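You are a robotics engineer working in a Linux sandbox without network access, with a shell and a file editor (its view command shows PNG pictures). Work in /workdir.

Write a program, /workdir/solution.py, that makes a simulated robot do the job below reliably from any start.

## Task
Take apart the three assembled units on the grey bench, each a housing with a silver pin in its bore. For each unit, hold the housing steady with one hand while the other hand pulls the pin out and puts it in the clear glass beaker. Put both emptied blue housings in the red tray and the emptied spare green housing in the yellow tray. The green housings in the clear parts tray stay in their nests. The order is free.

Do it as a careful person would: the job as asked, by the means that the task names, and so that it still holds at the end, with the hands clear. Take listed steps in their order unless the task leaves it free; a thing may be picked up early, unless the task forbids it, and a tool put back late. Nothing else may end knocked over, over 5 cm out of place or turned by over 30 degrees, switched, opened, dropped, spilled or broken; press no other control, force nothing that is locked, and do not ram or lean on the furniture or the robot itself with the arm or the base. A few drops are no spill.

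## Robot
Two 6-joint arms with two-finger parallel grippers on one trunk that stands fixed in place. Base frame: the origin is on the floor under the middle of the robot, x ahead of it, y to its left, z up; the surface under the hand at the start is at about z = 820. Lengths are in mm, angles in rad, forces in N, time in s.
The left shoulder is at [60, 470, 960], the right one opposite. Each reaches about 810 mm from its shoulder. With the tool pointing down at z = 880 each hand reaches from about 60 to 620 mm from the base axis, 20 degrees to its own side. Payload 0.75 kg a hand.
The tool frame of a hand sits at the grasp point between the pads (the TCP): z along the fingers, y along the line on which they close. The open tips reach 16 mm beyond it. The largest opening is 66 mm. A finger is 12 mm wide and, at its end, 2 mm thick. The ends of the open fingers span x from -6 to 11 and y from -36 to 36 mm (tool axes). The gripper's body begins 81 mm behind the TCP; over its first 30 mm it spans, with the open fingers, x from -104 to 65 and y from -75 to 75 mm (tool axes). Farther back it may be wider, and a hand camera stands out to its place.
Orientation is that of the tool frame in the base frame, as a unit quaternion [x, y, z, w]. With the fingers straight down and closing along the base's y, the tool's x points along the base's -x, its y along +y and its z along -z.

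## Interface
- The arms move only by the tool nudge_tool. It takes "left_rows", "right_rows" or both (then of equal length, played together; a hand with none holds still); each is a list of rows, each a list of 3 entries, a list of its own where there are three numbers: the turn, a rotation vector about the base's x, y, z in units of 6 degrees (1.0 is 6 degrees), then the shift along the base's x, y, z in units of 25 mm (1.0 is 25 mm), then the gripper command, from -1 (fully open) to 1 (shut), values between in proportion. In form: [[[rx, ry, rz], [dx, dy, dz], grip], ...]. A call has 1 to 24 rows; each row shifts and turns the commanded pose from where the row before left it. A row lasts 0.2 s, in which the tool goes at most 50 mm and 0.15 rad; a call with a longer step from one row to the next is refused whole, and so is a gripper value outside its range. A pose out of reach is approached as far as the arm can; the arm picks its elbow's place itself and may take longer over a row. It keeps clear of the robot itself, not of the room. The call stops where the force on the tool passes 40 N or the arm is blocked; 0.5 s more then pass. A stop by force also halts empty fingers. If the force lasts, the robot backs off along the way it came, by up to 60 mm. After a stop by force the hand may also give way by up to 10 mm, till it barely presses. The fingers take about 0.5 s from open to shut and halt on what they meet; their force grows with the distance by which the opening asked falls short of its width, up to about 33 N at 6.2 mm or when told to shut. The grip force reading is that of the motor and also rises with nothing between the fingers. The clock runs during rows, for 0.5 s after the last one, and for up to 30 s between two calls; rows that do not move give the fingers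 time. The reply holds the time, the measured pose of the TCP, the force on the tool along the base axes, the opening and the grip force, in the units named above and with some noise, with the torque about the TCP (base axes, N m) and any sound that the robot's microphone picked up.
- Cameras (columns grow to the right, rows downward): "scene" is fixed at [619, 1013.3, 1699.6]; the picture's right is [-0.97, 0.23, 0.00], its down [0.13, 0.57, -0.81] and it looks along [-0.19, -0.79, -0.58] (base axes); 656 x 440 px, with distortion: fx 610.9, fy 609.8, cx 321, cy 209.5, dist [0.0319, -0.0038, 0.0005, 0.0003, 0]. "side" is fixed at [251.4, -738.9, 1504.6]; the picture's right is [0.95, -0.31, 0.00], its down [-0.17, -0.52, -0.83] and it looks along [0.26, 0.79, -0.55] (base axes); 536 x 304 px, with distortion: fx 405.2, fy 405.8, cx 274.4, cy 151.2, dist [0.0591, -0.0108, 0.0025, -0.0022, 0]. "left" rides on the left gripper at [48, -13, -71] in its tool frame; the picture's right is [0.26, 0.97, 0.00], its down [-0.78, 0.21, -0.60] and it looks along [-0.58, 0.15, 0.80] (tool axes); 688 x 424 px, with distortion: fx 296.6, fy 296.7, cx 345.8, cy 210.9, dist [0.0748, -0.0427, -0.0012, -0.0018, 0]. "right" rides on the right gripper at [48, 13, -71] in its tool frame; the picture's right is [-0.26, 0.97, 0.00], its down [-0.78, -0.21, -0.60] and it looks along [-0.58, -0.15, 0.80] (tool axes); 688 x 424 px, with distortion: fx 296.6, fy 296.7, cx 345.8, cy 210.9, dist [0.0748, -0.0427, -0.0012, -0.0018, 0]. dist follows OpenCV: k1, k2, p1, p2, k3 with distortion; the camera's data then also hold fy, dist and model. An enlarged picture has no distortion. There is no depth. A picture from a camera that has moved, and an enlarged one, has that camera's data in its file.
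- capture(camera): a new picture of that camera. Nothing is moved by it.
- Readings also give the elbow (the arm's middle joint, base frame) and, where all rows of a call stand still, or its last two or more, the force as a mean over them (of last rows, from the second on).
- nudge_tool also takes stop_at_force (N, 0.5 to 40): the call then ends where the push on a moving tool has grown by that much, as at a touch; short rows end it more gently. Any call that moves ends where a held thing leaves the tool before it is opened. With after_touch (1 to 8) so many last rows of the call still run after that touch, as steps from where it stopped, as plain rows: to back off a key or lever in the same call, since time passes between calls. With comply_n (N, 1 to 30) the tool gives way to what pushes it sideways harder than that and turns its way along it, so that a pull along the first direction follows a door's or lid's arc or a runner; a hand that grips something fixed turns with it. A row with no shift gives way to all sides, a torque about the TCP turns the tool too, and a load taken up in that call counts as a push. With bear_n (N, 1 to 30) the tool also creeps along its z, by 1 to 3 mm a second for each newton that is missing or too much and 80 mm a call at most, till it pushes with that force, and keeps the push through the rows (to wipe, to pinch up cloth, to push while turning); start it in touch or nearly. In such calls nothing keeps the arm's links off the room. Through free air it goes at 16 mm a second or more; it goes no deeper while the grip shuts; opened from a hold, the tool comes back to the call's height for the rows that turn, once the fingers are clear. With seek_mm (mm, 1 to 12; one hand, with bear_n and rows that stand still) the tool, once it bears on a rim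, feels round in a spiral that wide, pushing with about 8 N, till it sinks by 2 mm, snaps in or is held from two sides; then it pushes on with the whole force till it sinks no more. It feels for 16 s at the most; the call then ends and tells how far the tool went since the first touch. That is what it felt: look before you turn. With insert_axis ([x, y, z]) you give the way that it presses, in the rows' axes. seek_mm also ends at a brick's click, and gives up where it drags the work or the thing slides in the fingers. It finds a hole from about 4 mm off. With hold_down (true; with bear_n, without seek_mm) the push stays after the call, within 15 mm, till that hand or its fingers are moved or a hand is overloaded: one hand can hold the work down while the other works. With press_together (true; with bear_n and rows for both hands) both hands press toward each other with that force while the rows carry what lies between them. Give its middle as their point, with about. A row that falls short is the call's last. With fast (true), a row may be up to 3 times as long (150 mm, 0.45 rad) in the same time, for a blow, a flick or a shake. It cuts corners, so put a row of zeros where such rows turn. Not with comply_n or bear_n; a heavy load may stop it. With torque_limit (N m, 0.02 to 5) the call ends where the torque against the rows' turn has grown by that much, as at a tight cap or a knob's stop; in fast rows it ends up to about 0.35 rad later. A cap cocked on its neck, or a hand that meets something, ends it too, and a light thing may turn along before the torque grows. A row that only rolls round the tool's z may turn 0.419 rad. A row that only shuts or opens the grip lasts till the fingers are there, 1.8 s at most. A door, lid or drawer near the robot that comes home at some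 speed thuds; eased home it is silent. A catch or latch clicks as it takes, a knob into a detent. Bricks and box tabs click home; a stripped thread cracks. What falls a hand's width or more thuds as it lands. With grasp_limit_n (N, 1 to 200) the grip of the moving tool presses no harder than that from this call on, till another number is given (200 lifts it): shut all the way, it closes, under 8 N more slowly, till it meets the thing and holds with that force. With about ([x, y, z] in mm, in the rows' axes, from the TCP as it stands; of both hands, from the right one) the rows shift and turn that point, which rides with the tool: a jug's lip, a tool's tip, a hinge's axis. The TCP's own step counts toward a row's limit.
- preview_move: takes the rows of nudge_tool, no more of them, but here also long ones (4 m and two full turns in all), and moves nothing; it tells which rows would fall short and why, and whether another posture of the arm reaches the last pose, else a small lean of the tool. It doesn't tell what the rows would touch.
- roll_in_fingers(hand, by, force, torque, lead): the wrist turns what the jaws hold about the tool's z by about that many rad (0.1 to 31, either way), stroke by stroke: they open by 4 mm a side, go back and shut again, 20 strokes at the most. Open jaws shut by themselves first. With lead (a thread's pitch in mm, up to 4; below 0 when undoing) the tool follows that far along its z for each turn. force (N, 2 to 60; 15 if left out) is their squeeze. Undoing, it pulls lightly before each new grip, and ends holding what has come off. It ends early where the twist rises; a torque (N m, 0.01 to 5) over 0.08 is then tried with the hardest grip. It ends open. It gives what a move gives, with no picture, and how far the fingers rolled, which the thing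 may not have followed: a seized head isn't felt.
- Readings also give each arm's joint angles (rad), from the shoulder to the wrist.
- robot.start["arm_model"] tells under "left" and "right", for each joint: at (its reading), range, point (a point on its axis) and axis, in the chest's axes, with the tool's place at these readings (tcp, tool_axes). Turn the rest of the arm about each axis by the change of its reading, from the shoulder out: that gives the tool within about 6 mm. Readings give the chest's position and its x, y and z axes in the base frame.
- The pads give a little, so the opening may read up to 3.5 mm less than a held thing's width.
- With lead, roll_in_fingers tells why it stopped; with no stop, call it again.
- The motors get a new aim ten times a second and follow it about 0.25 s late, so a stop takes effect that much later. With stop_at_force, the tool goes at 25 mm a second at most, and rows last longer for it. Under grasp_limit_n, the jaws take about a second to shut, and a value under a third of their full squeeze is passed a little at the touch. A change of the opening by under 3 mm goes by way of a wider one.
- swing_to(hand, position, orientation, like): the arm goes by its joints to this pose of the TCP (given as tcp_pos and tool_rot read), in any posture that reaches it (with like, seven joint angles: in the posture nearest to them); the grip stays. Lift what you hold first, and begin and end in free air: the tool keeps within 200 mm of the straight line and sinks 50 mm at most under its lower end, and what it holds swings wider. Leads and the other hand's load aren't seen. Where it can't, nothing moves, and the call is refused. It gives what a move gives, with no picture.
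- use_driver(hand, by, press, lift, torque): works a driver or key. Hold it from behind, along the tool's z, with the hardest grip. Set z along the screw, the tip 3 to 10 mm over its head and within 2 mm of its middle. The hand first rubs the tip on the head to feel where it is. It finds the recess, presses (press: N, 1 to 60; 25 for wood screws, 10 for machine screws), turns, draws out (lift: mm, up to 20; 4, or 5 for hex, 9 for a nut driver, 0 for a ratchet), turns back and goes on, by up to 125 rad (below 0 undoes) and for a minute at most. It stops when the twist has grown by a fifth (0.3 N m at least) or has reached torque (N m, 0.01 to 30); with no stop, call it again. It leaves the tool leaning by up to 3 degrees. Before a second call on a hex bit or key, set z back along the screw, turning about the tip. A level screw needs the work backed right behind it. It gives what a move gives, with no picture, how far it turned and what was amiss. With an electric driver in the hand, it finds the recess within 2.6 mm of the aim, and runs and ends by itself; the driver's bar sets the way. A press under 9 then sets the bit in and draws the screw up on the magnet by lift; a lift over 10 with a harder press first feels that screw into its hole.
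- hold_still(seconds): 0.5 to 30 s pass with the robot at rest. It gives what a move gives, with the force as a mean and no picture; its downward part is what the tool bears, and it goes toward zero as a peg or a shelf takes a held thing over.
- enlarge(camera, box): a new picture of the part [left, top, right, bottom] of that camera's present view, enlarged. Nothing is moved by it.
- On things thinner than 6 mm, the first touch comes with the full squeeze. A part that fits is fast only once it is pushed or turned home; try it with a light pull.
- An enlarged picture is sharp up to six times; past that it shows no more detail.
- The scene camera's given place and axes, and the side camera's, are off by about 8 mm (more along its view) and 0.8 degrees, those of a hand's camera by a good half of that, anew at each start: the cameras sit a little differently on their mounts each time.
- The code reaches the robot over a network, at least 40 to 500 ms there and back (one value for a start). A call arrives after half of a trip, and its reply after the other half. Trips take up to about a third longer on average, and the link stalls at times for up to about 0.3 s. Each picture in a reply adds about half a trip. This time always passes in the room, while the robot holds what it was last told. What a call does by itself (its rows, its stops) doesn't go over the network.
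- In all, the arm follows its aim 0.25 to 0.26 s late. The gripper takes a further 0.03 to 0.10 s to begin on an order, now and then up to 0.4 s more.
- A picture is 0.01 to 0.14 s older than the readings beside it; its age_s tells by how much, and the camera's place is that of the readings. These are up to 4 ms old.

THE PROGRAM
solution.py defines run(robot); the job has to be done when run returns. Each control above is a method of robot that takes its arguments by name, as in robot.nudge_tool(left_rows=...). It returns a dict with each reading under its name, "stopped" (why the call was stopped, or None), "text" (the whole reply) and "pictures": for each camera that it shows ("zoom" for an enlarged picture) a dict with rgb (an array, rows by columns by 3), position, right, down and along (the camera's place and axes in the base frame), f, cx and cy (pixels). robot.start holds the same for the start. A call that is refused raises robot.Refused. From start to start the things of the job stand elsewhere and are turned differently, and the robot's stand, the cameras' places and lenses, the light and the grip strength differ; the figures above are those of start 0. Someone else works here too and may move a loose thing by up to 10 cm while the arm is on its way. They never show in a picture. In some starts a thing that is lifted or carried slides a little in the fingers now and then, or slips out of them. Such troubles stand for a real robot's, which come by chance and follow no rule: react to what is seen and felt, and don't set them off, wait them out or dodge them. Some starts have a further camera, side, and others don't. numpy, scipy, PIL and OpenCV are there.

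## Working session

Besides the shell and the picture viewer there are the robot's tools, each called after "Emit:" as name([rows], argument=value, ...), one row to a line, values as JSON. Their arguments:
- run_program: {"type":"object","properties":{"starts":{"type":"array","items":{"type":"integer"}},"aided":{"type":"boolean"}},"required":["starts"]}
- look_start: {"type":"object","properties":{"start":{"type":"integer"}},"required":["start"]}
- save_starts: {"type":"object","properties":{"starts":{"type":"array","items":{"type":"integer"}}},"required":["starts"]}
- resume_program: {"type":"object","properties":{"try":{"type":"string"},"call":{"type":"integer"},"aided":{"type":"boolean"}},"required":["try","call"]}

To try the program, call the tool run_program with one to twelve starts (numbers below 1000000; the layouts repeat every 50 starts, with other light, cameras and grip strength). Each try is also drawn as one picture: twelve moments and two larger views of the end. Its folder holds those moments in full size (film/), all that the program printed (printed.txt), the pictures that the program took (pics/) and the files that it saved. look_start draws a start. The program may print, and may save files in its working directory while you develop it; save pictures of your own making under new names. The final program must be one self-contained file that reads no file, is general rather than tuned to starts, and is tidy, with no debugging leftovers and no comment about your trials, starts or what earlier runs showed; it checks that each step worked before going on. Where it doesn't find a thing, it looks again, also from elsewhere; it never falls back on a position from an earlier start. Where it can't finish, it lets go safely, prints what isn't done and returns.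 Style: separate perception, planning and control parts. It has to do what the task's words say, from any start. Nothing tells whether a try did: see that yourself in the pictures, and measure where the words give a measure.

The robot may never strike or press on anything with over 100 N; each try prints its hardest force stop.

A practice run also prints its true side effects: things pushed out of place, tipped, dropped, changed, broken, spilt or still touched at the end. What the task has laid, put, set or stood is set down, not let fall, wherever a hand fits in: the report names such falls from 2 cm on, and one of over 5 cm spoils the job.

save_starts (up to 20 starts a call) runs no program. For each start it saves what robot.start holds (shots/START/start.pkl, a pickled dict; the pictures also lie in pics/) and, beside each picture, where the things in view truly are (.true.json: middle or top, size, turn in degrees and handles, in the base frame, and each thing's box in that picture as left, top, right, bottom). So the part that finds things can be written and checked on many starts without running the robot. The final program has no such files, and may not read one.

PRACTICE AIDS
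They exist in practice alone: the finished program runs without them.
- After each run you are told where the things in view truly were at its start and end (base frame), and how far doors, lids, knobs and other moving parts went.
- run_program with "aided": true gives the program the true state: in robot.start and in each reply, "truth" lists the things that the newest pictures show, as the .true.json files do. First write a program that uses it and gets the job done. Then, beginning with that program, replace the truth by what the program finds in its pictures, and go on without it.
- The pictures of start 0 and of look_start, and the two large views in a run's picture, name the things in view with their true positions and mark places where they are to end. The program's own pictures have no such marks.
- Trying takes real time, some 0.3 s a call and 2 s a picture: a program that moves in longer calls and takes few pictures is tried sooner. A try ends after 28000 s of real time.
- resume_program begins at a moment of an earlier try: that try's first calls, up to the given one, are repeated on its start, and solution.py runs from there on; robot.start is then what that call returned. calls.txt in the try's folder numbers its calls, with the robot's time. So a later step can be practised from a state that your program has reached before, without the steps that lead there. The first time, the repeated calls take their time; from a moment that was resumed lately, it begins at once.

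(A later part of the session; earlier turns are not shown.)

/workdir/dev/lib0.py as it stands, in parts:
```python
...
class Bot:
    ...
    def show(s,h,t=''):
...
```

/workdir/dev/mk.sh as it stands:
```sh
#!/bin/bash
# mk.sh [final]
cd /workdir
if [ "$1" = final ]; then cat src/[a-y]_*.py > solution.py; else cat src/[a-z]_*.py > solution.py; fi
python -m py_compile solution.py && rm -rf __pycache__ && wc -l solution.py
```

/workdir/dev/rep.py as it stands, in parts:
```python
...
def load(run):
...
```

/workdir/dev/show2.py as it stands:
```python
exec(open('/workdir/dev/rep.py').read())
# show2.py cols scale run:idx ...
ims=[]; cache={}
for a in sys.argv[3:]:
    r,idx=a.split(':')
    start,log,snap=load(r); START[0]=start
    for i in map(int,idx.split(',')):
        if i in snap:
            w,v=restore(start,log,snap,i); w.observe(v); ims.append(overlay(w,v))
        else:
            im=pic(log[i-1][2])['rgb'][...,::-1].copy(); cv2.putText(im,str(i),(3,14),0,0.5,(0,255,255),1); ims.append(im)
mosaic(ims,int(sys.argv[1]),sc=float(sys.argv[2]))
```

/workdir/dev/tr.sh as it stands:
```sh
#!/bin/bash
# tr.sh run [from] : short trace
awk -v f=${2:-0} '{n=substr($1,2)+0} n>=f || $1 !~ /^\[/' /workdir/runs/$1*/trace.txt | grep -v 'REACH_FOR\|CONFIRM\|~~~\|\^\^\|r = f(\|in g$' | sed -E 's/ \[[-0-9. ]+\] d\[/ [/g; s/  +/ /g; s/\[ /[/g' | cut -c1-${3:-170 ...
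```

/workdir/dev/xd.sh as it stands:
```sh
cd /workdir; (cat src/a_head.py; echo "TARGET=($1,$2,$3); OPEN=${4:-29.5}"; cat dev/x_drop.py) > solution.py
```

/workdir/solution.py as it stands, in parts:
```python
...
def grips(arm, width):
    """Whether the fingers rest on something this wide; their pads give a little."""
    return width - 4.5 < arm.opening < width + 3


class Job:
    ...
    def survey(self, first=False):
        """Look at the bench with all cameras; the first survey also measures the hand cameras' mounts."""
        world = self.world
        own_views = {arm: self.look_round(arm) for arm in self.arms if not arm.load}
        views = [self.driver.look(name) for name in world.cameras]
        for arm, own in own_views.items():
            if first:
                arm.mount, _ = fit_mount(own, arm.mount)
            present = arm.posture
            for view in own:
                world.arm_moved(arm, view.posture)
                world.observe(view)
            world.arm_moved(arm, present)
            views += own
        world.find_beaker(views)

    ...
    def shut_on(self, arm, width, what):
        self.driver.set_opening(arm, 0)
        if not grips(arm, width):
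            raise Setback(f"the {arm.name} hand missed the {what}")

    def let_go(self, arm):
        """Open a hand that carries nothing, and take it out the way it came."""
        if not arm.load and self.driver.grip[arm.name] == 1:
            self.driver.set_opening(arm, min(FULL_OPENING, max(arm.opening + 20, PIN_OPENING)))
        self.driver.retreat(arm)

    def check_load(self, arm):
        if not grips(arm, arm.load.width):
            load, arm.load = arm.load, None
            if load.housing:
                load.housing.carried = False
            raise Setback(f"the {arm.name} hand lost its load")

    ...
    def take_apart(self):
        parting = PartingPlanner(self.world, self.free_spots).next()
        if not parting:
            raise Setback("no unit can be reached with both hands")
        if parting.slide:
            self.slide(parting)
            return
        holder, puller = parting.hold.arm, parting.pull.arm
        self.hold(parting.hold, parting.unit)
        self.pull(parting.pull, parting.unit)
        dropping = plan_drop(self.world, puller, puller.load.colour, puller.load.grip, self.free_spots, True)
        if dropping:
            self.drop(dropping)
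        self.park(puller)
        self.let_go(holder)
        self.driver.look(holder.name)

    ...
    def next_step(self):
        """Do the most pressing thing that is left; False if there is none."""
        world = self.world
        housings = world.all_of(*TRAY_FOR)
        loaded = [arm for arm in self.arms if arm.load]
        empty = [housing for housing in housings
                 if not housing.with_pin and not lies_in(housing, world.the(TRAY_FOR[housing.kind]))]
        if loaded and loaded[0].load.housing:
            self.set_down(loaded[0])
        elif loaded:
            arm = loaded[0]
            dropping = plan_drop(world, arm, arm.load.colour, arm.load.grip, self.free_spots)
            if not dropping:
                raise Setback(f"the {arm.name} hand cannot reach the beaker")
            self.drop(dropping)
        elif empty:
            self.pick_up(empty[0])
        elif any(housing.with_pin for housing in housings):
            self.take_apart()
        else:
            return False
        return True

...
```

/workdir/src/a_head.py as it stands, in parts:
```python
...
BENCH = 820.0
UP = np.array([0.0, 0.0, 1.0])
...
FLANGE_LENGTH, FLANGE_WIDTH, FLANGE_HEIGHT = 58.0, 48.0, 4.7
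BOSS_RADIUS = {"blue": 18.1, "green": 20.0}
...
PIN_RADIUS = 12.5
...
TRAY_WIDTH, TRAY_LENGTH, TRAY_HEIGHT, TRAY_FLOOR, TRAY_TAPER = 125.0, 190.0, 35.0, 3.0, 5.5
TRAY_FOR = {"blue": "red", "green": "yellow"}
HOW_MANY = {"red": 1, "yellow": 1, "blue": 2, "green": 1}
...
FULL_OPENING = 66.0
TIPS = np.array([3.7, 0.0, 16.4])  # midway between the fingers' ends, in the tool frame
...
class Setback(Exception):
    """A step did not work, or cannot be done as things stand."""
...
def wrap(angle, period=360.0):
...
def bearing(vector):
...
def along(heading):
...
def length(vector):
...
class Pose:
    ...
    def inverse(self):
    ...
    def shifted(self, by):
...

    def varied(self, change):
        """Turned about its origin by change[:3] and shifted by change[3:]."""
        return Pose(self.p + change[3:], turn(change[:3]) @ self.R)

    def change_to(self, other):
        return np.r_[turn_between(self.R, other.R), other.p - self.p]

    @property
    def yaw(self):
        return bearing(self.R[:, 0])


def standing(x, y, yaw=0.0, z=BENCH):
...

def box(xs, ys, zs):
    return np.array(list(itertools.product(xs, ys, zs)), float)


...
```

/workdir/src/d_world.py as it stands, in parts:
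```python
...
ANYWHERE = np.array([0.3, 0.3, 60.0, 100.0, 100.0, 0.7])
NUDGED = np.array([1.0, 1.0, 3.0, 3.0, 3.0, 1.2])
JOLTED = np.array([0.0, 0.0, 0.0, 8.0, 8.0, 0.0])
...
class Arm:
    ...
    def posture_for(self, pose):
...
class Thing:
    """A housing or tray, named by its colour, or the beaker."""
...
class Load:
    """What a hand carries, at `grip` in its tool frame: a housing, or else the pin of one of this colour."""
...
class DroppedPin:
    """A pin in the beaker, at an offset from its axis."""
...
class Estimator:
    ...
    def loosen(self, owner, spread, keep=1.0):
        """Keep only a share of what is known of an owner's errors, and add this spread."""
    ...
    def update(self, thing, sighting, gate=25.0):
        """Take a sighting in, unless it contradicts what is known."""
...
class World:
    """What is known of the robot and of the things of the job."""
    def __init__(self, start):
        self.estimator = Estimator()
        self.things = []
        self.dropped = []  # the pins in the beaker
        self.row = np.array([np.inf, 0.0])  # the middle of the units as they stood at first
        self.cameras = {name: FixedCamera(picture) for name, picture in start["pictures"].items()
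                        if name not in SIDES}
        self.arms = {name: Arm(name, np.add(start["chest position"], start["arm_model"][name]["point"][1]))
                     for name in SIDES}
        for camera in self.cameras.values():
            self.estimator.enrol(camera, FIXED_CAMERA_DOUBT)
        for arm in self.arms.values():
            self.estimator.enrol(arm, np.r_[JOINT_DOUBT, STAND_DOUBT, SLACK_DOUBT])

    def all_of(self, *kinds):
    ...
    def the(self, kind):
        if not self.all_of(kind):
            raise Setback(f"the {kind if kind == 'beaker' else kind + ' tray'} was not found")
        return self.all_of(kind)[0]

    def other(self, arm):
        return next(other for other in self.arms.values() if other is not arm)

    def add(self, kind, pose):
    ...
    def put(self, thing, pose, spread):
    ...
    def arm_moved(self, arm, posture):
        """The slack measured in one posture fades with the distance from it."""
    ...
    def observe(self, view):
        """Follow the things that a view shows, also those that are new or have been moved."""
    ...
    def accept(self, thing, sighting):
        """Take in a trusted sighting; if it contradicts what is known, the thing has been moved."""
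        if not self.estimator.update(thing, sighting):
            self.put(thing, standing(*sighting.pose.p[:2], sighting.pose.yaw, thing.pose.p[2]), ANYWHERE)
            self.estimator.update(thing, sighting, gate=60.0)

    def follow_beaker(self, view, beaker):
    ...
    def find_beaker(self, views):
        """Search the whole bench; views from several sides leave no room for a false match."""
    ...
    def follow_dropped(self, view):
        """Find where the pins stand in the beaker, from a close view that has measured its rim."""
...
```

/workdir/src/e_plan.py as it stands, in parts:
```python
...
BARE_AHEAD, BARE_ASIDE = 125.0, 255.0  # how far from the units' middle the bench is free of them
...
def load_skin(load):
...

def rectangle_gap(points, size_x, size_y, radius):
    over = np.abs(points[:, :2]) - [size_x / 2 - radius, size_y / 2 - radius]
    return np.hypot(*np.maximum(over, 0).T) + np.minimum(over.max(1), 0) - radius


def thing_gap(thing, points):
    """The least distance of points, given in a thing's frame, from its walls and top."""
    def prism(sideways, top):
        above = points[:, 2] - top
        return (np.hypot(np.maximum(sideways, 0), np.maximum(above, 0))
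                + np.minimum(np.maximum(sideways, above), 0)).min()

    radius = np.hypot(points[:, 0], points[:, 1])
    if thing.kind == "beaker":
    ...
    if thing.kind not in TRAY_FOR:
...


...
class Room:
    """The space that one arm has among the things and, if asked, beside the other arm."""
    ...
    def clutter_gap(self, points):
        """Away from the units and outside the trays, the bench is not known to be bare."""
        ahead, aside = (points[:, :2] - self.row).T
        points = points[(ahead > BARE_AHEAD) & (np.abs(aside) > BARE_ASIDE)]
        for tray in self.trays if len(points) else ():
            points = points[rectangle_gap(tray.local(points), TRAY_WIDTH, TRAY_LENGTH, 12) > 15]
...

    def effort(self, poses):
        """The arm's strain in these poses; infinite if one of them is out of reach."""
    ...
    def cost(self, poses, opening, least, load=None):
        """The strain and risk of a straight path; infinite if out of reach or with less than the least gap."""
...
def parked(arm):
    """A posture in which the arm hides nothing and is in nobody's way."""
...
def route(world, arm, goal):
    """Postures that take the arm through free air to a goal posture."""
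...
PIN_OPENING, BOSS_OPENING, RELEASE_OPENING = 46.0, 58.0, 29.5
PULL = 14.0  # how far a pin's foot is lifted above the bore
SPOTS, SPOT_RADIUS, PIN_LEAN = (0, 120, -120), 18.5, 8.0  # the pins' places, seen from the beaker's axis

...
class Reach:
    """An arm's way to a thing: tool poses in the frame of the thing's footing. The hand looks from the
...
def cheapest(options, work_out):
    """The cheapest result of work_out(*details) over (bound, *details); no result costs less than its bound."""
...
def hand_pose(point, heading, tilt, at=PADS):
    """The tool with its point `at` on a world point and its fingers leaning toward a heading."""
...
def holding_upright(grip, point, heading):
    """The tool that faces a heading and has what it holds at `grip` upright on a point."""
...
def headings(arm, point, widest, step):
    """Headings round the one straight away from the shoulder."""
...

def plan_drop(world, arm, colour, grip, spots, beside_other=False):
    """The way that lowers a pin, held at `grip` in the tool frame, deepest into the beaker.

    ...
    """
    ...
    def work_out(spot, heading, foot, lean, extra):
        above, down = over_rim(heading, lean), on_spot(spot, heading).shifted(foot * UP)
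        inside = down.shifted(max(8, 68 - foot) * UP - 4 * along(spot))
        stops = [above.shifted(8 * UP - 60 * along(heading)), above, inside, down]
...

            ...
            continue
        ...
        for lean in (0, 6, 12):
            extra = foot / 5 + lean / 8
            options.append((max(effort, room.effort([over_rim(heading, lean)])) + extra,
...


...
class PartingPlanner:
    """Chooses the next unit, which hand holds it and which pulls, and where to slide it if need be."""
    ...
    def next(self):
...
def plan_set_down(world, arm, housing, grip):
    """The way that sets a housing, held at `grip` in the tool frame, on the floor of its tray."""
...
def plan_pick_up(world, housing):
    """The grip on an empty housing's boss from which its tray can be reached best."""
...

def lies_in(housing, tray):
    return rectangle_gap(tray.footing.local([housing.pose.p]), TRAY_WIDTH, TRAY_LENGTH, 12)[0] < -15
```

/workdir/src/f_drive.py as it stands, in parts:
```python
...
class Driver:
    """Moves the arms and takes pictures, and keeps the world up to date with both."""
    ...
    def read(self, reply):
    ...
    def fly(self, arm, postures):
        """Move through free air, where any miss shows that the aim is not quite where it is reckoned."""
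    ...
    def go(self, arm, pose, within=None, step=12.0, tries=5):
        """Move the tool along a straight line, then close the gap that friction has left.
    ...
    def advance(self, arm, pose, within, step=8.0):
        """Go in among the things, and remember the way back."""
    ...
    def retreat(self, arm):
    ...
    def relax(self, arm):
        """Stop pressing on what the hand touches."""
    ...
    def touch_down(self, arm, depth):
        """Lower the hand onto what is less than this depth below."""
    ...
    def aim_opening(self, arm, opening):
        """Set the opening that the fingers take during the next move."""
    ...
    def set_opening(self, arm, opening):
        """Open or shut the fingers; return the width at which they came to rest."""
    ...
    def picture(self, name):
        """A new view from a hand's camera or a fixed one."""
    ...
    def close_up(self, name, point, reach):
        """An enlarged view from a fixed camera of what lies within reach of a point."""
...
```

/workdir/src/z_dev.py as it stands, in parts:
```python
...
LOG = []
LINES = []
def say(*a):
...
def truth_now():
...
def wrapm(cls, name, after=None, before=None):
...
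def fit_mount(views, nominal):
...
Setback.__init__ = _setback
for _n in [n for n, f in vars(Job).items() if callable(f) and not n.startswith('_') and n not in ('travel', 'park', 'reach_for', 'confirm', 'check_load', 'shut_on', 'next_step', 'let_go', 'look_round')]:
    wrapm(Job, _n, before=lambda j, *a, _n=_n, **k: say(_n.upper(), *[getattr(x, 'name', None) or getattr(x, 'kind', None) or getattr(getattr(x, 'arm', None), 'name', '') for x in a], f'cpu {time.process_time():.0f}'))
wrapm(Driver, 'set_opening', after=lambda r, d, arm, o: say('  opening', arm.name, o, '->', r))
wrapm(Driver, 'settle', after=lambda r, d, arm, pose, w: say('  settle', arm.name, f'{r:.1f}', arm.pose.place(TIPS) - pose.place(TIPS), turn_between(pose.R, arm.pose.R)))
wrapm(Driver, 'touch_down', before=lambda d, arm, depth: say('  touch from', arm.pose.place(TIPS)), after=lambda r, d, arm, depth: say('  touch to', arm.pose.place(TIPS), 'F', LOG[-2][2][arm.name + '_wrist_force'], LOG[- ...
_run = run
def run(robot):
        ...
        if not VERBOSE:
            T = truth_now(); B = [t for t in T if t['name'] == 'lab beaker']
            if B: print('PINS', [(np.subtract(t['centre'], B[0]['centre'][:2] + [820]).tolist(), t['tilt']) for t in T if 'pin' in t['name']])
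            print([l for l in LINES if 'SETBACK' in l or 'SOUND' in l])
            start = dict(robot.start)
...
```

```bash
cd /workdir; python - <<'E'
def sub(path, old, new, count=1):
    s=open(path).read()
    assert old in s, (path, old[:60])
    open(path,'w').write(s.replace(old,new,count))
P='src/e_plan.py'
sub(P,"SPOTS, SPOT_RADIUS, PIN_LEAN = (0, 120, -120), 18.5, 8.0  # the pins' places, seen from the beaker's axis",
"SPOT_RADIUS, PIN_LEAN = 20.0, 8.0  # a pin's foot is let go this far from the beaker's axis; its lean")
sub(P,'''def plan_drop(world''','''def free_spots(world, blocked=()):
    """Bearings along the beaker's wall, each with a cost for how tight it is for this pin or the next."""
    def place(spot):
        return SPOT_RADIUS * along(spot)[:2]

    def room(spot, pins):
        return min([7.0] + [length(place(spot) - pin) - 2 * PIN_RADIUS for pin in pins])

    pins, spots = [pin.offset for pin in world.dropped], range(0, 360, 10)
    rooms = {spot: room(spot, pins) for spot in spots if all(abs(wrap(spot - bad)) > 25 for bad in blocked)}
    if len(pins) == 1:
        rooms = {spot: min(own, max(room(last, pins + [0.8 * place(spot)]) for last in spots))
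                 for spot, own in rooms.items()}
    costs = {}
    for spot in sorted(rooms, key=rooms.get, reverse=True):
        if len(costs) < 6 and all(abs(wrap(spot - other)) > (15 if pins else 55) for other in costs):
            costs[spot] = 1.5 * (max(rooms.values()) - rooms[spot])
    return costs


def plan_drop(world''')
sub(P,"inside = down.shifted(max(8, 68 - foot) * UP - 4 * along(spot))","inside = down.shifted(max(8, 68 - foot) * UP)")
sub(P,"extra = foot / 5 + lean / 8","extra = spots[spot] + foot / 5 + lean / 8")
sub(P,'''def lies_in(''','''def plan_put_aside(world, arm):
    """The way that stands a hand's load on a bare place of the bench."""
    room = Room(world, arm, beside_other=True)

    def work_out(stops):
        return Reach(arm, stops, FULL_OPENING, room.cost(stops, FULL_OPENING, 10.0, load_skin(arm.load)))

    options = []
    for ahead, aside in itertools.product((0, -40), range(-200, 201, 40)):
        spot = np.r_[world.row + [ahead, aside], BENCH]
        for heading in headings(arm, spot, 40, 20):
            down = holding_upright(arm.load.grip, spot, heading)
            options.append((room.effort([down.shifted(70 * UP), down]), [down.shifted(70 * UP), down]))
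    return cheapest(options, work_out)


def lies_in(''')
W='src/d_world.py'
sub(W,'''            self.put(thing, standing(*sighting.pose.p[:2], sighting.pose.yaw, thing.pose.p[2]), ANYWHERE)
            self.estimator.update(thing, sighting, gate=60.0)
''','''            old, new = thing.footing, standing(*sighting.pose.p[:2], sighting.pose.yaw, thing.pose.p[2])
            for housing in self.all_of(*TRAY_FOR):
                if TRAY_FOR[housing.kind] == thing.kind and lies_in(housing, thing):
                    self.put(housing, new @ old.inverse() @ housing.footing, 3 * NUDGED)
            self.put(thing, new, ANYWHERE)
            self.estimator.update(thing, sighting, gate=60.0)
''')
s=open(P).read()
a=s.index('def lies_in('); lies=s[a:].rstrip()+'\n\n\n'; s=s[:a]
a=s.index('def rectangle_gap('); b=s.index('def thing_gap('); rect=s[a:b]; s=s[:a]+s[b:]
open(P,'w').write(s)
sub('src/a_head.py','def box(xs',rect+'def box(xs')
s=open(W).read().rstrip()+'\n\n\n'+lies; open(W,'w').write(s)
E
cat > src/g_task.py <<'E'
# ======================================================================================
# Control: the steps of the job
# ======================================================================================

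# The left hand's fingertips, heading and tilt for looking round; the right hand mirrors them.
LOOKOUTS = (((330, 120, 1000), -20, 0), ((330, -20, 990), -65, 20), ((380, 260, 990), -85, 25))
LOOKOUT_SHIFTS = ((0, 0, 0), (45, 35, 15), (-30, -35, 30))  # each survey looks from elsewhere
MOST_SETBACKS = 14


def grips(arm, width):
    """Whether the fingers rest on something this wide; their pads give a little."""
    return width - 4.5 < arm.opening < width + 3


class Job:
    def __init__(self, robot):
        self.world = World(robot.start)
        self.driver = Driver(robot, self.world)
        self.arms = list(self.world.arms.values())
        self.surveys = 0
        self.blocked = []  # the spots in the beaker at which the pin in hand has not gone down

    # ---- Getting about and looking ----

    def travel(self, arm, pose):
        self.driver.fly(arm, route(self.world, arm, arm.posture_for(pose)))

    def park(self, arm):
        self.driver.retreat(arm)
        if np.abs(arm.posture - parked(arm)).max() > 8:
            self.driver.fly(arm, route(self.world, arm, parked(arm)))

    def look_round(self, arm):
        self.park(self.world.other(arm))
        views, shift = [], LOOKOUT_SHIFTS[self.surveys % len(LOOKOUT_SHIFTS)]
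        for tips, heading, tilt in LOOKOUTS:
            self.travel(arm, hand_pose(np.add(tips, shift) * [1, arm.side, 1], heading * arm.side, tilt, TIPS))
            views.append(self.driver.picture(arm.name))
        self.park(arm)
        return views

    def survey(self):
        """Look at the bench with all cameras; the first survey also measures the hand cameras' mounts."""
        world = self.world
        own_views = {arm: self.look_round(arm) for arm in self.arms if not arm.load}
        views = [self.driver.look(name) for name in world.cameras]
        for arm, own in own_views.items():
            if not self.surveys:
                arm.mount, _ = fit_mount(own, arm.mount)
            present = arm.posture
            for view in own:
                world.arm_moved(arm, view.posture)
                world.observe(view)
            world.arm_moved(arm, present)
            views += own
        world.find_beaker(views)
        self.surveys += 1
        if world.row is None and world.all_of(*TRAY_FOR):
            world.row = np.mean([unit.pose.p[:2] for unit in world.all_of(*TRAY_FOR)], 0)

    def look_into_beaker(self):
        """Find where the pins stand in the beaker; False if it is not where it was."""
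        for beaker, name in itertools.product(self.world.all_of("beaker"), self.world.cameras):
            view = self.driver.close_up(name, beaker.pose.p + 55 * UP, 85)
            self.world.follow_beaker(view, beaker)
            if beaker.measured_in is view:
                self.world.follow_dropped(view)
                return True
        return False

    def take_stock(self):
        """Notice what has been moved, and search for what the fixed cameras do not show."""
        world = self.world
        if self.surveys:
            for arm in self.arms:
                self.park(arm)
            views = [self.driver.look(name) for name in world.cameras]
            needed = world.all_of(*TRAY_FOR.values()) + world.waiting()
            if self.look_into_beaker() and all(thing.seen_in in views for thing in needed):
                return
        for _ in LOOKOUT_SHIFTS:
            self.survey()
            if not world.missing() or self.surveys > len(LOOKOUT_SHIFTS):
                break
        self.look_into_beaker()

    def confirm(self, arm, thing, planned, closely=True, asides=(0,)):
        """Look at a thing with a hand's camera, if need be from further places beside this one.

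        It must still be where the plan has it.
        """
        start, room = arm.pose, Room(self.world, arm, beside_other=True)
        for aside in asides:
            pose = start.shifted(aside * start.R[:, 1] + abs(aside) / 4 * UP)
            if aside and room.cost([start, pose], arm.opening, 10.0, arm.load and load_skin(arm.load)) == np.inf:
                continue
            if aside:
                self.driver.go(arm, pose)
            view = self.driver.look(arm.name)
            change = planned.change_to(thing.footing)
            if length(change[3:]) > 14 or length(change[:3]) > 8:
                raise Setback(f"the {thing} has been moved")
            if aside:
                self.driver.go(arm, start)
            if (thing.measured_in if closely else thing.seen_in) is view:
                return
        raise Setback(f"the {arm.name} hand's camera does not show the {thing}")

    # ---- Gripping and letting go ----

    def reach_for(self, reach, thing, held=False):
        arm, planned = reach.arm, thing.footing
        hover, near, grasp = reach.stops
        self.driver.aim_opening(arm, reach.opening)
        self.travel(arm, planned @ hover)
        self.confirm(arm, thing, planned, asides=(0, 30, -30))
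        self.driver.advance(arm, thing.footing @ near, within=3.0, step=12.0)
        if held:
            self.driver.look(arm.name)
        else:
            self.confirm(arm, thing, planned, closely=False)
        self.driver.advance(arm, thing.footing @ grasp, within=1.5)

    def shut_on(self, arm, width, what):
        self.driver.set_opening(arm, 0)
        if not grips(arm, width):
            raise Setback(f"the {arm.name} hand missed the {what}")

    def let_go(self, arm):
        """Open a hand that carries nothing, and take it out the way it came."""
        if not arm.load and self.driver.grip[arm] == 1:
            self.driver.set_opening(arm, min(FULL_OPENING, max(arm.opening + 20, PIN_OPENING)))
        self.driver.retreat(arm)

    def check_load(self, arm):
        if not grips(arm, arm.load.width):
            load, arm.load = arm.load, None
            if load.housing:
                load.housing.carried = False
            raise Setback(f"the {arm.name} hand lost its load")

    # ---- Taking a unit apart ----

    def slide(self, parting):
        unit, arm = parting.unit, parting.slide.arm
        self.reach_for(parting.slide, unit)
        self.shut_on(arm, 2 * BOSS_RADIUS[unit.kind], "housing")
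        grip = arm.pose.inverse() @ unit.footing
        try:
            self.driver.go(arm, parting.footing @ grip.inverse(), within=2.0, step=6.0)
        finally:
            slid = arm.pose @ grip
            self.world.put(unit, standing(*slid.p[:2], slid.yaw), NUDGED)
            self.driver.trail[arm] = [unit.footing @ stop for stop in parting.slide.stops[:-1]]
        self.let_go(arm)
        self.driver.look(arm.name)

    def hold(self, reach, unit):
        self.reach_for(reach, unit)
        self.driver.touch_down(reach.arm, 4.5)
        self.world.estimator.loosen(unit, NUDGED)
        self.shut_on(reach.arm, FLANGE_WIDTH, "flange")

    def pull(self, reach, unit):
        arm = reach.arm
        self.reach_for(reach, unit, held=True)
        self.shut_on(arm, 2 * PIN_RADIUS, "pin")
        grasp, lifted, away = (unit.footing @ pose for pose in [reach.stops[-1]] + reach.exits)
        self.driver.go(arm, arm.pose.shifted(lifted.p - grasp.p), within=5.0, step=5.0)
        unit.with_pin, arm.load, self.blocked = False, Load(unit.kind, reach.stops[-1].inverse()), []
        self.driver.trail[arm] = [away]
        self.driver.retreat(arm)
        self.check_load(arm)

    def drop(self, reach):
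        arm, beaker = reach.arm, self.world.the("beaker")
        look, above, inside, down = reach.stops
        planned, foot = beaker.footing, (down @ arm.load.grip).p

        def centre():
            return standing(*beaker.pose.p[:2])

        self.travel(arm, centre() @ look)
        self.check_load(arm)
        self.confirm(arm, beaker, planned, asides=(55 * arm.side, -55 * arm.side, 0))
        self.driver.advance(arm, centre() @ above, within=3.0, step=12.0)
        self.driver.look(arm.name)
        self.driver.advance(arm, centre() @ inside, within=2.0)
        self.driver.trail[arm].append(arm.pose)
        self.driver.go(arm, centre() @ down, within=2.0, step=5.0, tries=1)
        self.check_load(arm)
        if arm.pose.p[2] > (centre() @ down).p[2] + 5:
            self.driver.relax(arm)
            self.blocked.append(bearing(foot))
            if len(self.blocked) < 3:
                raise Setback("the pin meets another in the beaker")
        self.driver.set_opening(arm, reach.opening)
        self.world.dropped.append(DroppedPin(arm.load.colour, 0.8 * foot[:2]))
        arm.load = None
        self.world.estimator.loosen(beaker, JOLTED)
        self.driver.retreat(arm)
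        self.driver.look(arm.name)

    def plan_drop(self, arm, beside_other=False):
        spots = free_spots(self.world, self.blocked)
        return plan_drop(self.world, arm, arm.load.colour, arm.load.grip, spots, beside_other)

    def take_apart(self):
        parting = PartingPlanner(self.world, free_spots(self.world)).next()
        if not parting:
            raise Setback("no unit can be reached with both hands")
        if parting.slide:
            self.slide(parting)
            return
        holder, puller = parting.hold.arm, parting.pull.arm
        self.hold(parting.hold, parting.unit)
        self.pull(parting.pull, parting.unit)
        dropping = self.plan_drop(puller, beside_other=True)
        if dropping:
            self.drop(dropping)
        self.park(puller)
        self.let_go(holder)
        self.driver.look(holder.name)

    # ---- Clearing a housing away ----

    def pick_up(self, housing):
        pick = plan_pick_up(self.world, housing)
        if not pick:
            raise Setback(f"a {housing} cannot be taken to its tray")
        arm = pick.arm
        self.reach_for(pick, housing)
        self.shut_on(arm, 2 * BOSS_RADIUS[housing.kind], "housing")
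        housing.carried, arm.load = True, Load(housing.kind, pick.stops[-1].inverse(), housing)
        self.driver.trail[arm] = [arm.pose.shifted(65 * UP)]
        self.driver.retreat(arm)
        self.check_load(arm)
        self.set_down(arm)

    def set_down(self, arm):
        housing, tray = arm.load.housing, self.world.the(TRAY_FOR[arm.load.colour])
        placing, planned = plan_set_down(self.world, arm, housing, arm.load.grip), tray.footing
        if not placing:
            raise Setback(f"the {arm.name} hand cannot reach the {tray}")
        look, above, down = placing.stops
        self.travel(arm, planned @ look)
        self.check_load(arm)
        self.confirm(arm, tray, planned, closely=False, asides=(0, 30, -30))
        self.driver.advance(arm, tray.footing @ above, within=4.0, step=12.0)
        self.driver.advance(arm, tray.footing @ down, within=1.5)
        self.check_load(arm)
        self.driver.set_opening(arm, placing.opening)
        laid, housing.carried, arm.load = arm.pose @ arm.load.grip, False, None
        self.world.put(housing, standing(*laid.p[:2], laid.yaw, tray.pose.p[2] + TRAY_FLOOR), NUDGED)
        self.driver.retreat(arm)
        self.driver.look(arm.name)

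    # ---- The whole job ----

    def next_step(self):
        """Do the most pressing thing that is left; False if there is none."""
        loaded, waiting = [arm for arm in self.arms if arm.load], self.world.waiting()
        empty = [housing for housing in waiting if not housing.with_pin]
        if loaded and loaded[0].load.housing:
            self.set_down(loaded[0])
        elif loaded:
            dropping = self.plan_drop(loaded[0])
            if not dropping:
                raise Setback(f"the {loaded[0].name} hand cannot reach the beaker")
            self.drop(dropping)
        elif empty:
            self.pick_up(empty[0])
        elif waiting:
            self.take_apart()
        return bool(loaded or waiting)

    def clear_hands(self):
        for arm in sorted(self.arms, key=lambda arm: -arm.pose.p[2]):
            self.let_go(arm)
            self.park(arm)

    def work(self):
        setbacks = 0
        while setbacks < MOST_SETBACKS:
            try:
                if self.surveys:
                    self.clear_hands()
                self.take_stock()
                if not self.next_step():
                    break
            except Setback:
                setbacks += 2


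def run(robot):
    Job(robot).work()


E
python - <<'E'
def sub(path, old, new, count=1):
    s=open(path).read()
    assert old in s, (path, old[:60])
    open(path,'w').write(s.replace(old,new,count))
W='/workdir/src/d_world.py'
sub(W,"self.row = np.array([np.inf, 0.0])","self.row = None")
sub(W,'''    @property
    def pose(self):
        return self.base.varied(self.errors)
''','''    def __str__(self):
        return self.kind + {"beaker": "", "red": " tray", "yellow": " tray"}.get(self.kind, " housing")

    @property
    def pose(self):
        return self.base.varied(self.errors)
''')
sub(W,'''            raise Setback(f"the {kind if kind == 'beaker' else kind + ' tray'} was not found")''','''            raise Setback(f"the {Thing(kind, None)} was not found")''')
sub(W,'''    def other(self''','''    def missing(self):
        """The kinds of which too few have been found."""
        return [kind for kind, count in {**HOW_MANY, "beaker": 1}.items() if len(self.all_of(kind)) < count]

    def waiting(self):
        """The housings that are neither in a hand nor done with."""
        return [housing for housing in self.all_of(*TRAY_FOR) if not housing.carried and (
            housing.with_pin or not any(lies_in(housing, tray) for tray in self.all_of(TRAY_FOR[housing.kind])))]

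    def other(self''')
sub('/workdir/src/e_plan.py','''        ahead, aside = (points[:, :2] - self.row).T
        points = points[(ahead > BARE_AHEAD) & (np.abs(aside) > BARE_ASIDE)]
''','''        if self.row is not None:
            ahead, aside = (points[:, :2] - self.row).T
            points = points[(ahead > BARE_AHEAD) & (np.abs(aside) > BARE_ASIDE)]
''')
Z='/workdir/src/z_dev.py'
s=open(Z).read()
a=s.index("wrapm(Driver, 'settle'"); b=s.index("wrapm(Driver, 'touch_down'")
s=s[:a]+'''GO = [0]
wrapm(Driver, 'go', before=lambda *a, **k: GO.__setitem__(0, len(LOG)), after=lambda r, d, arm, pose, within=None, *a, **k: within and within < 4 and say('  go', arm.name, f'x{len(LOG) - GO[0]} {r:.1f}', arm.pose.place(TIPS) - pose.place(TIPS)))
def true_pins():
    T = truth_now(); B = [t for t in T if t['name'] == 'lab beaker']
    return [(np.subtract(t['centre'], B[0]['centre'][:2] + [820]).astype(int).tolist(), t['tilt']) for t in T if 'pin' in t['name']] if B else None
wrapm(World, 'follow_dropped', after=lambda r, w, v: w.dropped and say('  pins', [(p.offset.round().tolist(), p.seen) for p in w.dropped], 'true', [p for p in true_pins() or [] if length(p[0][:2]) < 40]))
'''+s[b:]
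s=s.replace("'let_go', 'look_round')","'let_go', 'look_round', 'clear_hands', 'plan_drop', 'look_into_beaker')")
a=s.index("            T = truth_now(); B = [t for t in T if t['name'] == 'lab beaker']\n            if B: print"); b=s.index("            print([l for l in LINES")
s=s[:a]+"            print('PINS', true_pins())\n"+s[b:]
open(Z,'w').write(s)
E
OMP_NUM_THREADS=1 python dev/t_top.py 016_start0 016_start1 016_start2 016_start3 2>&1 | tail; dev/mk.sh
```

```text
016_start0 113 True [] -> [(array([15.8,  3.2]), True)]
016_start1 138 True [(array([15., -3., 32.]), 0), (array([-7., 13., 32.]), 0)] -> [(array([16.9, -0.8]), True), (array([-7.1, 14.2]), True), (array([0., 0.]), False)]
016_start2 168 True [(array([16., -4., 32.]), 0), (array([-10.,  15.,  32.]), 0)] -> [(array([ 18.9, -10. ]), True), (array([-9., 21.]), False), (array([0., 0.]), False)]
016_start3 215 True [(array([ 13., -15.,  32.]), 0), (array([-13.,   3.,  32.]), 0), (array([ -8., -19.,  85.]), 3)] -> [(array([ 13.9, -11.9]), True), (array([-14.1,   7.1]), True), (array([14.9, -2.9]), True), (array([0., 0.]), False)]
1968 solution.py
```

Emit:
run_program(starts=[0,1,2,4,5,6], aided=true)

```text
start 0: the program ran to its end; ended at 425 s after 247 calls; force stops 0; side effects: short pin is still touched; picture: runs/017_start0/film.png
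truly, at the start (base frame, mm): bearing housing middle [360.0, -150.0, 831.0], turned -90.0 degrees; aluminium pin middle [360.0, -150.0, 848.0], turned -90.0 degrees; lab beaker middle [569.0, 1.0, 867.0], turned 122.0 degrees; bearing housing middle [360.0, -20.0, 831.0], turned -90.0 degrees; aluminium pin middle [360.0, -20.0, 848.0], turned -90.0 degrees; spare bearing housing middle [360.0, 110.0, 830.0], turned -90.0 degrees; short aluminium pin middle [360.0, 110.0, 844.0], turned -90.0 degrees; reject tray middle [622.0, -177.0, 837.0], turned -10.0 degrees; hold tray middle [478.0, 173.0, 837.0], turned -177.0 degrees; inspect button middle [555.0, 312.0, 880.0], slid to -0.0 (shut 0.0, open 4.0); laptop power plug middle [540.0, -347.0, 865.0], turned 90.0 degrees; recipe dial middle [555.0, 367.0, 880.0], turned to -45.0 degrees (shut -45.0, open 45.0)
truly, at the end (base frame, mm): bearing housing middle [627.0, -131.0, 835.0], turned -45.0 degrees; aluminium pin middle [573.0, -18.0, 852.0], turned -68.0 degrees; lab beaker middle [566.0, -4.0, 867.0], turned 123.0 degrees; bearing housing middle [617.0, -203.0, 835.0], turned -101.0 degrees; spare bearing housing middle [361.0, 111.0, 830.0], turned -90.0 degrees; short aluminium pin middle [556.0, 51.0, 947.0], turned -90.0 degrees; reject tray middle [622.0, -177.0, 837.0], turned -10.0 degrees; hold tray middle [478.0, 173.0, 837.0], turned -177.0 degrees; bearing housing middle [772.0, 98.0, 897.0], turned -90.0 degrees; bearing housing middle [772.0, 19.0, 897.0], turned -90.0 degrees; bearing housing middle [772.0, 179.0, 897.0], turned -91.0 degrees; inspect button middle [555.0, 312.0, 880.0], slid to -0.0 (shut 0.0, open 4.0); recipe dial middle [555.0, 367.0, 880.0], turned to -45.0 degrees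 (shut -45.0, open 45.0); bearing housing middle [871.0, 99.0, 897.0], turned -90.0 degrees; bearing housing middle [871.0, 18.0, 897.0], turned -90.0 degrees; bearing housing middle [871.0, 179.0, 897.0], turned -90.0 degrees
truly, parts that move: inspect button slides from 0 (shut) to 4 (open) mm: -0 at the start, -0 to -0 on the way, -0 at the end; recipe dial turns from -45 (shut) to 45 (open) degrees: -45 at the start, -45 to -45 on the way, -45 at the end; beacon switch turns from 0 (shut) to 90 (open) degrees: 90 at the start, 90 to 90 on the way, 90 at the end; camera switch turns from 0 (shut) to 90 (open) degrees: 90 at the start, 90 to 90 on the way, 90 at the end
PINS [([7, -14, 32], 0), ([-10, 55, 127], 7)]
["[171] SETBACK the left hand's camera does not show the beaker", "[187] SETBACK the left hand's camera does not show the beaker", "[199] SETBACK the left hand's camera does not show the beaker", "[211] SETBACK the left hand's camera does not show the beaker", "[223] SETBACK the left hand's camera does not show the beaker", "[235] SETBACK the left hand's camera does not show the beaker", "[247] SETBACK the left hand's camera does not show the beaker"]

start 1: the program ran to its end; ended at 486 s after 269 calls; force stops 0; side effects: none; picture: runs/017_start1/film.png
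truly, at the start (base frame, mm): bearing housing middle [360.0, -100.0, 831.0], turned -90.0 degrees; aluminium pin middle [360.0, -100.0, 848.0], turned -90.0 degrees; lab beaker middle [587.0, 35.0, 867.0], turned 171.0 degrees; bearing housing middle [360.0, 30.0, 831.0], turned -90.0 degrees; aluminium pin middle [360.0, 30.0, 848.0], turned -90.0 degrees; spare bearing housing middle [360.0, 160.0, 830.0], turned -90.0 degrees; short aluminium pin middle [360.0, 160.0, 844.0], turned -90.0 degrees; reject tray middle [601.0, -146.0, 837.0], turned -7.0 degrees; hold tray middle [611.0, 200.0, 837.0], turned -169.0 degrees; laptop power plug middle [540.0, -297.0, 865.0], turned 90.0 degrees; inspect button middle [555.0, 362.0, 880.0], slid to -0.0 (shut 0.0, open 4.0); camera data plug middle [540.0, -383.0, 877.0], turned 90.0 degrees
truly, at the end (base frame, mm): bearing housing middle [608.0, -103.0, 835.0], turned -89.0 degrees; aluminium pin middle [586.0, 26.0, 847.0], turned -52.0 degrees; lab beaker middle [587.0, 26.0, 867.0], turned 180.0 degrees; bearing housing middle [596.0, -171.0, 835.0], turned -173.0 degrees; aluminium pin middle [585.0, 27.0, 875.0], turned -1.0 degrees; spare bearing housing middle [617.0, 176.0, 834.0], turned -92.0 degrees; short aluminium pin middle [606.0, 24.0, 910.0], turned -12.0 degrees; reject tray middle [601.0, -146.0, 837.0], turned -7.0 degrees; hold tray middle [611.0, 200.0, 837.0], turned -169.0 degrees; laptop power plug middle [540.0, -297.0, 865.0], turned 90.0 degrees; camera data plug middle [540.0, -383.0, 877.0], turned 90.0 degrees; inspect button middle [555.0, 362.0, 880.0], slid to -0.0 (shut 0.0, open 4.0); recipe dial middle [555.0, 417.0, 880.0], turned to -45.0 degrees (shut -45.0, open 45.0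)
truly, parts that move: inspect button slides from 0 (shut) to 4 (open) mm: -0 at the start, -0 to -0 on the way, -0 at the end; recipe dial turns from -45 (shut) to 45 (open) degrees: -45 at the start, -45 to -45 on the way, -45 at the end; beacon switch turns from 0 (shut) to 90 (open) degrees: 90 at the start, 90 to 90 on the way, 90 at the end; camera switch turns from 0 (shut) to 90 (open) degrees: 90 at the start, 90 to 90 on the way, 90 at the end
PINS [([-1, 0, 27], 65), ([-2, 1, 55], 66), ([19, -2, 90], 4)]
['[192] SETBACK the pin meets another in the beaker', '[218] SETBACK the pin meets another in the beaker']

start 2: the program ran to its end; ended at 408 s after 237 calls; force stops 0; side effects: none; picture: runs/017_start2/film.png
truly, at the start (base frame, mm): bearing housing middle [360.0, -100.0, 831.0], turned -90.0 degrees; aluminium pin middle [360.0, -100.0, 848.0], turned -90.0 degrees; lab beaker middle [564.0, 32.0, 867.0], turned 140.0 degrees; bearing housing middle [360.0, 30.0, 831.0], turned -90.0 degrees; aluminium pin middle [360.0, 30.0, 848.0], turned -90.0 degrees; spare bearing housing middle [360.0, 160.0, 830.0], turned -90.0 degrees; short aluminium pin middle [360.0, 160.0, 844.0], turned -90.0 degrees; reject tray middle [620.0, -133.0, 837.0], turned -6.0 degrees; hold tray middle [516.0, 236.0, 837.0], turned -82.0 degrees; laptop power plug middle [540.0, -297.0, 865.0], turned 90.0 degrees; inspect button middle [555.0, 362.0, 880.0], slid to -0.0 (shut 0.0, open 4.0)
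truly, at the end (base frame, mm): bearing housing middle [601.0, -178.0, 835.0], turned -152.0 degrees; aluminium pin middle [575.0, 8.0, 852.0], turned -62.0 degrees; lab beaker middle [569.0, 23.0, 867.0], turned 138.0 degrees; bearing housing middle [622.0, -109.0, 835.0], turned -117.0 degrees; spare bearing housing middle [541.0, 240.0, 834.0], turned -69.0 degrees; short aluminium pin middle [578.0, 39.0, 848.0], turned -54.0 degrees; reject tray middle [620.0, -133.0, 837.0], turned -6.0 degrees; hold tray middle [516.0, 236.0, 837.0], turned -82.0 degrees; laptop power plug middle [540.0, -297.0, 865.0], turned 90.0 degrees; camera data plug middle [540.0, -383.0, 877.0], turned 90.0 degrees; inspect button middle [555.0, 362.0, 880.0], slid to -0.0 (shut 0.0, open 4.0); recipe dial middle [555.0, 417.0, 880.0], turned to -45.0 degrees (shut -45.0, open 45.0); beacon switch middle [555.0, 472.0, 880.0], turned to 90.0 degrees (shut 0.0, open 90.0)
truly, parts that move: inspect button slides from 0 (shut) to 4 (open) mm: -0 at the start, -0 to -0 on the way, -0 at the end; recipe dial turns from -45 (shut) to 45 (open) degrees: -45 at the start, -45 to -45 on the way, -45 at the end; beacon switch turns from 0 (shut) to 90 (open) degrees: 90 at the start, 90 to 90 on the way, 90 at the end; camera switch turns from 0 (shut) to 90 (open) degrees: 90 at the start, 90 to 90 on the way, 90 at the end
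PINS [([6, -15, 32], 0), ([9, 16, 28], 0)]
["[42] SETBACK the left hand's camera does not show the beaker", "[115] SETBACK the left hand's camera does not show the beaker", "[189] SETBACK the left hand's camera does not show the beaker"]

start 4: the program ran to its end; ended at 327 s after 186 calls; force stops 0; side effects: pin is still touched; picture: runs/017_start4/film.png
truly, at the start (base frame, mm): bearing housing middle [410.0, -150.0, 831.0], turned -90.0 degrees; aluminium pin middle [410.0, -150.0, 848.0], turned -90.0 degrees; lab beaker middle [529.0, -55.0, 867.0], turned -62.0 degrees; bearing housing middle [410.0, -20.0, 831.0], turned -90.0 degrees; aluminium pin middle [410.0, -20.0, 848.0], turned -90.0 degrees; spare bearing housing middle [410.0, 110.0, 830.0], turned -90.0 degrees; short aluminium pin middle [410.0, 110.0, 844.0], turned -90.0 degrees; reject tray middle [696.0, -208.0, 837.0], turned 2.0 degrees; hold tray middle [623.0, 134.0, 837.0], turned 117.0 degrees
truly, at the end (base frame, mm): bearing housing middle [686.0, -256.0, 835.0], turned 174.0 degrees; aluminium pin middle [522.0, -40.0, 852.0], turned -65.0 degrees; lab beaker middle [529.0, -54.0, 867.0], turned -62.0 degrees; bearing housing middle [410.0, -19.0, 831.0], turned -91.0 degrees; aluminium pin middle [495.0, -9.0, 960.0], turned -42.0 degrees; spare bearing housing middle [410.0, 110.0, 830.0], turned -90.0 degrees; short aluminium pin middle [410.0, 110.0, 844.0], turned -90.0 degrees; reject tray middle [696.0, -208.0, 837.0], turned 2.0 degrees; hold tray middle [623.0, 134.0, 837.0], turned 117.0 degrees; bearing housing middle [822.0, 19.0, 897.0], turned -90.0 degrees; inspect button middle [605.0, 312.0, 880.0], slid to -0.0 (shut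 0.0, open 4.0); bearing housing middle [822.0, 99.0, 897.0], turned -90.0 degrees; laptop power plug middle [590.0, -347.0, 865.0], turned 90.0 degrees; bearing housing middle [822.0, 179.0, 897.0], turned -91.0 degrees; recipe dial middle [605.0, 367.0, 880.0], turned to -45.0 degrees (shut -45.0, open 45.0); bearing housing middle [921.0, 19.0, 897.0], turned -90.0 degrees
truly, parts that move: inspect button slides from 0 (shut) to 4 (open) mm: -0 at the start, -0 to -0 on the way, -0 at the end; recipe dial turns from -45 (shut) to 45 (open) degrees: -45 at the start, -45 to -45 on the way, -45 at the end; beacon switch turns from 0 (shut) to 90 (open) degrees: 90 at the start, 90 to 90 on the way, 90 at the end; camera switch turns from 0 (shut) to 90 (open) degrees: 90 at the start, 90 to 90 on the way, 90 at the end
PINS [([-7, 14, 32], 0), ([-34, 45, 140], 9), ([-119, 164, 24], 0)]
["[45] SETBACK the left hand's camera does not show the beaker", "[61] SETBACK the left hand's camera does not show the beaker", "[73] SETBACK the left hand's camera does not show the beaker", "[85] SETBACK the left hand's camera does not show the beaker", "[97] SETBACK the left hand's camera does not show the beaker", "[170] SETBACK the left hand's camera does not show the beaker", "[186] SETBACK the left hand's camera does not show the beaker"]

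start 5: the program ran to its end; ended at 504 s after 290 calls; force stops 0; side effects: none; picture: runs/017_start5/film.png
truly, at the start (base frame, mm): bearing housing middle [410.0, -200.0, 831.0], turned -90.0 degrees; aluminium pin middle [410.0, -200.0, 848.0], turned -90.0 degrees; lab beaker middle [555.0, -60.0, 867.0], turned -72.0 degrees; bearing housing middle [410.0, -70.0, 831.0], turned -90.0 degrees; aluminium pin middle [410.0, -70.0, 848.0], turned -90.0 degrees; spare bearing housing middle [410.0, 60.0, 830.0], turned -90.0 degrees; short aluminium pin middle [410.0, 60.0, 844.0], turned -90.0 degrees; reject tray middle [622.0, -239.0, 837.0], turned -156.0 degrees; hold tray middle [633.0, 156.0, 837.0], turned 95.0 degrees; laptop power plug middle [590.0, -397.0, 865.0], turned 90.0 degrees; inspect button middle [605.0, 262.0, 880.0], slid to -0.0 (shut 0.0, open 4.0)
truly, at the end (base frame, mm): bearing housing middle [610.0, -218.0, 835.0], turned -122.0 degrees; aluminium pin middle [574.0, -69.0, 877.0], turned -33.0 degrees; lab beaker middle [558.0, -57.0, 867.0], turned -74.0 degrees; bearing housing middle [641.0, -281.0, 835.0], turned -161.0 degrees; aluminium pin middle [544.0, -60.0, 875.0], turned -128.0 degrees; spare bearing housing middle [609.0, 154.0, 834.0], turned -70.0 degrees; short aluminium pin middle [562.0, -58.0, 836.0], turned 147.0 degrees; reject tray middle [622.0, -239.0, 837.0], turned -156.0 degrees; hold tray middle [633.0, 156.0, 837.0], turned 95.0 degrees
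truly, parts that move: inspect button slides from 0 (shut) to 4 (open) mm: -0 at the start, -0 to -0 on the way, -0 at the end; recipe dial turns from -45 (shut) to 45 (open) degrees: -45 at the start, -45 to -45 on the way, -45 at the end; beacon switch turns from 0 (shut) to 90 (open) degrees: 90 at the start, 90 to 90 on the way, 90 at the end; camera switch turns from 0 (shut) to 90 (open) degrees: 90 at the start, 90 to 90 on the way, 90 at the end
PINS [([16, -12, 57], 1), ([-14, -3, 55], 11), ([4, -1, 16], 90)]
["[83] SETBACK the left hand's camera does not show the blue housing", "[92] SETBACK the left hand's camera does not show the blue housing", "[101] SETBACK the left hand's camera does not show the blue housing", '[182] SETBACK the left arm was stopped in row 8 (left hand): the held thing left the tool; the commanded pose is now the measured one', "[227] SETBACK the left hand's camera does not show the beaker", "[243] SETBACK the left hand's camera does not show the beaker"]

start 6: the program ran to its end; ended at 590 s after 310 calls; force stops 0; side effects: none; picture: runs/017_start6/film.png
truly, at the start (base frame, mm): bearing housing middle [410.0, -150.0, 831.0], turned -90.0 degrees; aluminium pin middle [410.0, -150.0, 848.0], turned -90.0 degrees; lab beaker middle [553.0, -8.0, 867.0], turned -92.0 degrees; bearing housing middle [410.0, -20.0, 831.0], turned -90.0 degrees; aluminium pin middle [410.0, -20.0, 848.0], turned -90.0 degrees; spare bearing housing middle [410.0, 110.0, 830.0], turned -90.0 degrees; short aluminium pin middle [410.0, 110.0, 844.0], turned -90.0 degrees; reject tray middle [563.0, -198.0, 837.0], turned -118.0 degrees; hold tray middle [559.0, 158.0, 837.0], turned -96.0 degrees
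truly, at the end (base frame, mm): bearing housing middle [585.0, -211.0, 835.0], turned -102.0 degrees; aluminium pin middle [545.0, -1.0, 852.0], turned -20.0 degrees; lab beaker middle [562.0, -6.0, 867.0], turned -86.0 degrees; bearing housing middle [522.0, -176.0, 835.0], turned -136.0 degrees; aluminium pin middle [568.0, 9.0, 852.0], turned -110.0 degrees; spare bearing housing middle [560.0, 157.0, 834.0], turned -76.0 degrees; short aluminium pin middle [562.0, -26.0, 848.0], turned -49.0 degrees; reject tray middle [563.0, -198.0, 837.0], turned -118.0 degrees; hold tray middle [559.0, 158.0, 837.0], turned -96.0 degrees
truly, parts that move: inspect button slides from 0 (shut) to 4 (open) mm: -0 at the start, -0 to -0 on the way, -0 at the end; recipe dial turns from -45 (shut) to 45 (open) degrees: -45 at the start, -45 to -45 on the way, -45 at the end; beacon switch turns from 0 (shut) to 90 (open) degrees: 90 at the start, 90 to 90 on the way, 90 at the end; camera switch turns from 0 (shut) to 90 (open) degrees: 90 at the start, 90 to 90 on the way, 90 at the end
PINS [([-17, 5, 32], 0), ([6, 15, 32], 0), ([0, -20, 28], 0)]
['[32] SETBACK the blue housing has been moved', '[114] SETBACK the left hand missed the flange', "[212] SETBACK the left hand's camera does not show the blue housing", "[246] SETBACK the left hand's camera does not show the beaker", "[262] SETBACK the left hand's camera does not show the beaker"]
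```

```bash
cd /workdir; export OMP_NUM_THREADS=1; dev/tr.sh 017_start4 33 150 | head -24; python dev/show2.py 3 0.75 017_start4:39,42,45 017_start2:36,39,42 017_start0:165,168,171 > /dev/null
```

```text
[34] go left x3 1.0 [-0.6 0.1 -0.8]
[35] opening left 0 -> 23.6
[37] DROP left cpu 22
[40] see left #40 red [8.3 -0.8] y1
[43] see left #43 red [8.8 -1.4] y1
[45] see left #45 red [8.7 -1.4] y1
[45] SETBACK the left hand's camera does not show the beaker
[47] opening right 66.0 -> 65.8
[50] TAKE_STOCK cpu 24
[51] see fixed #51 red [8.1 -1.4] y1 | yellow [5.7 2.4] y0 | blue [3.3 0.7] y-0 | blue [3.4 0.9] y0 | green [3.5 1.9] y-0 | beaker [6.7 0.6]
[52] see fixed #52 red [7.6 -1.4] y1 | yellow [5.3 2.6] y0 | blue [3.3 -0.1] y-0 | blue [3.2 1. ] y0 | green [3.2 2.1] y-0 | beaker [6.3 0.7]
[53] DROP left cpu 25
[56] see left #56 red [7.7 -1.9] y1
[59] see left #59 red [8. -2.1] y1
[61] see left #61 red [7.8 -2.1] y1
[61] SETBACK the left hand's camera does not show the beaker
[62] TAKE_STOCK cpu 27
[63] see fixed #63 red [7.7 -2. ] y1 | yellow [5.6 2.4] y0 | blue [3.2 -0.3] y0 | blue [3.2 0.8] y0 | green [3.3 1.9] y-0 | beaker [6.5 0.7]
[64] see fixed #64 red [7.4 -2.2] y1 | yellow [5.4 2.5] y0 | blue [3.2 -0.6] y-0 | blue [3.1 0.7] y0 | green [3.2 1.9] y-0 | beaker [6.3 0.7]
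[65] DROP left cpu 28
[68] see left #68 red [7.4 -2.2] y1
[71] see left #71 red [7.5 -2.4] y1
[73] see left #73 red [7.4 -2.3] y1
[73] SETBACK the left hand's camera does not show the beakerTraceback (most recent call last):
  File "/workdir/dev/show2.py", line 11, in <module>
    im=pic(log[i-1][2])['rgb'][...,::-1].copy(); cv2.putText(im,str(i),(3,14),0,0.5,(0,255,255),1); ims.append(im)
       ~~~^^^^^^^^^^^^^
  File "<string>", line 10, in pic
ValueError: not enough values to unpack (expected 1, got 0)
```

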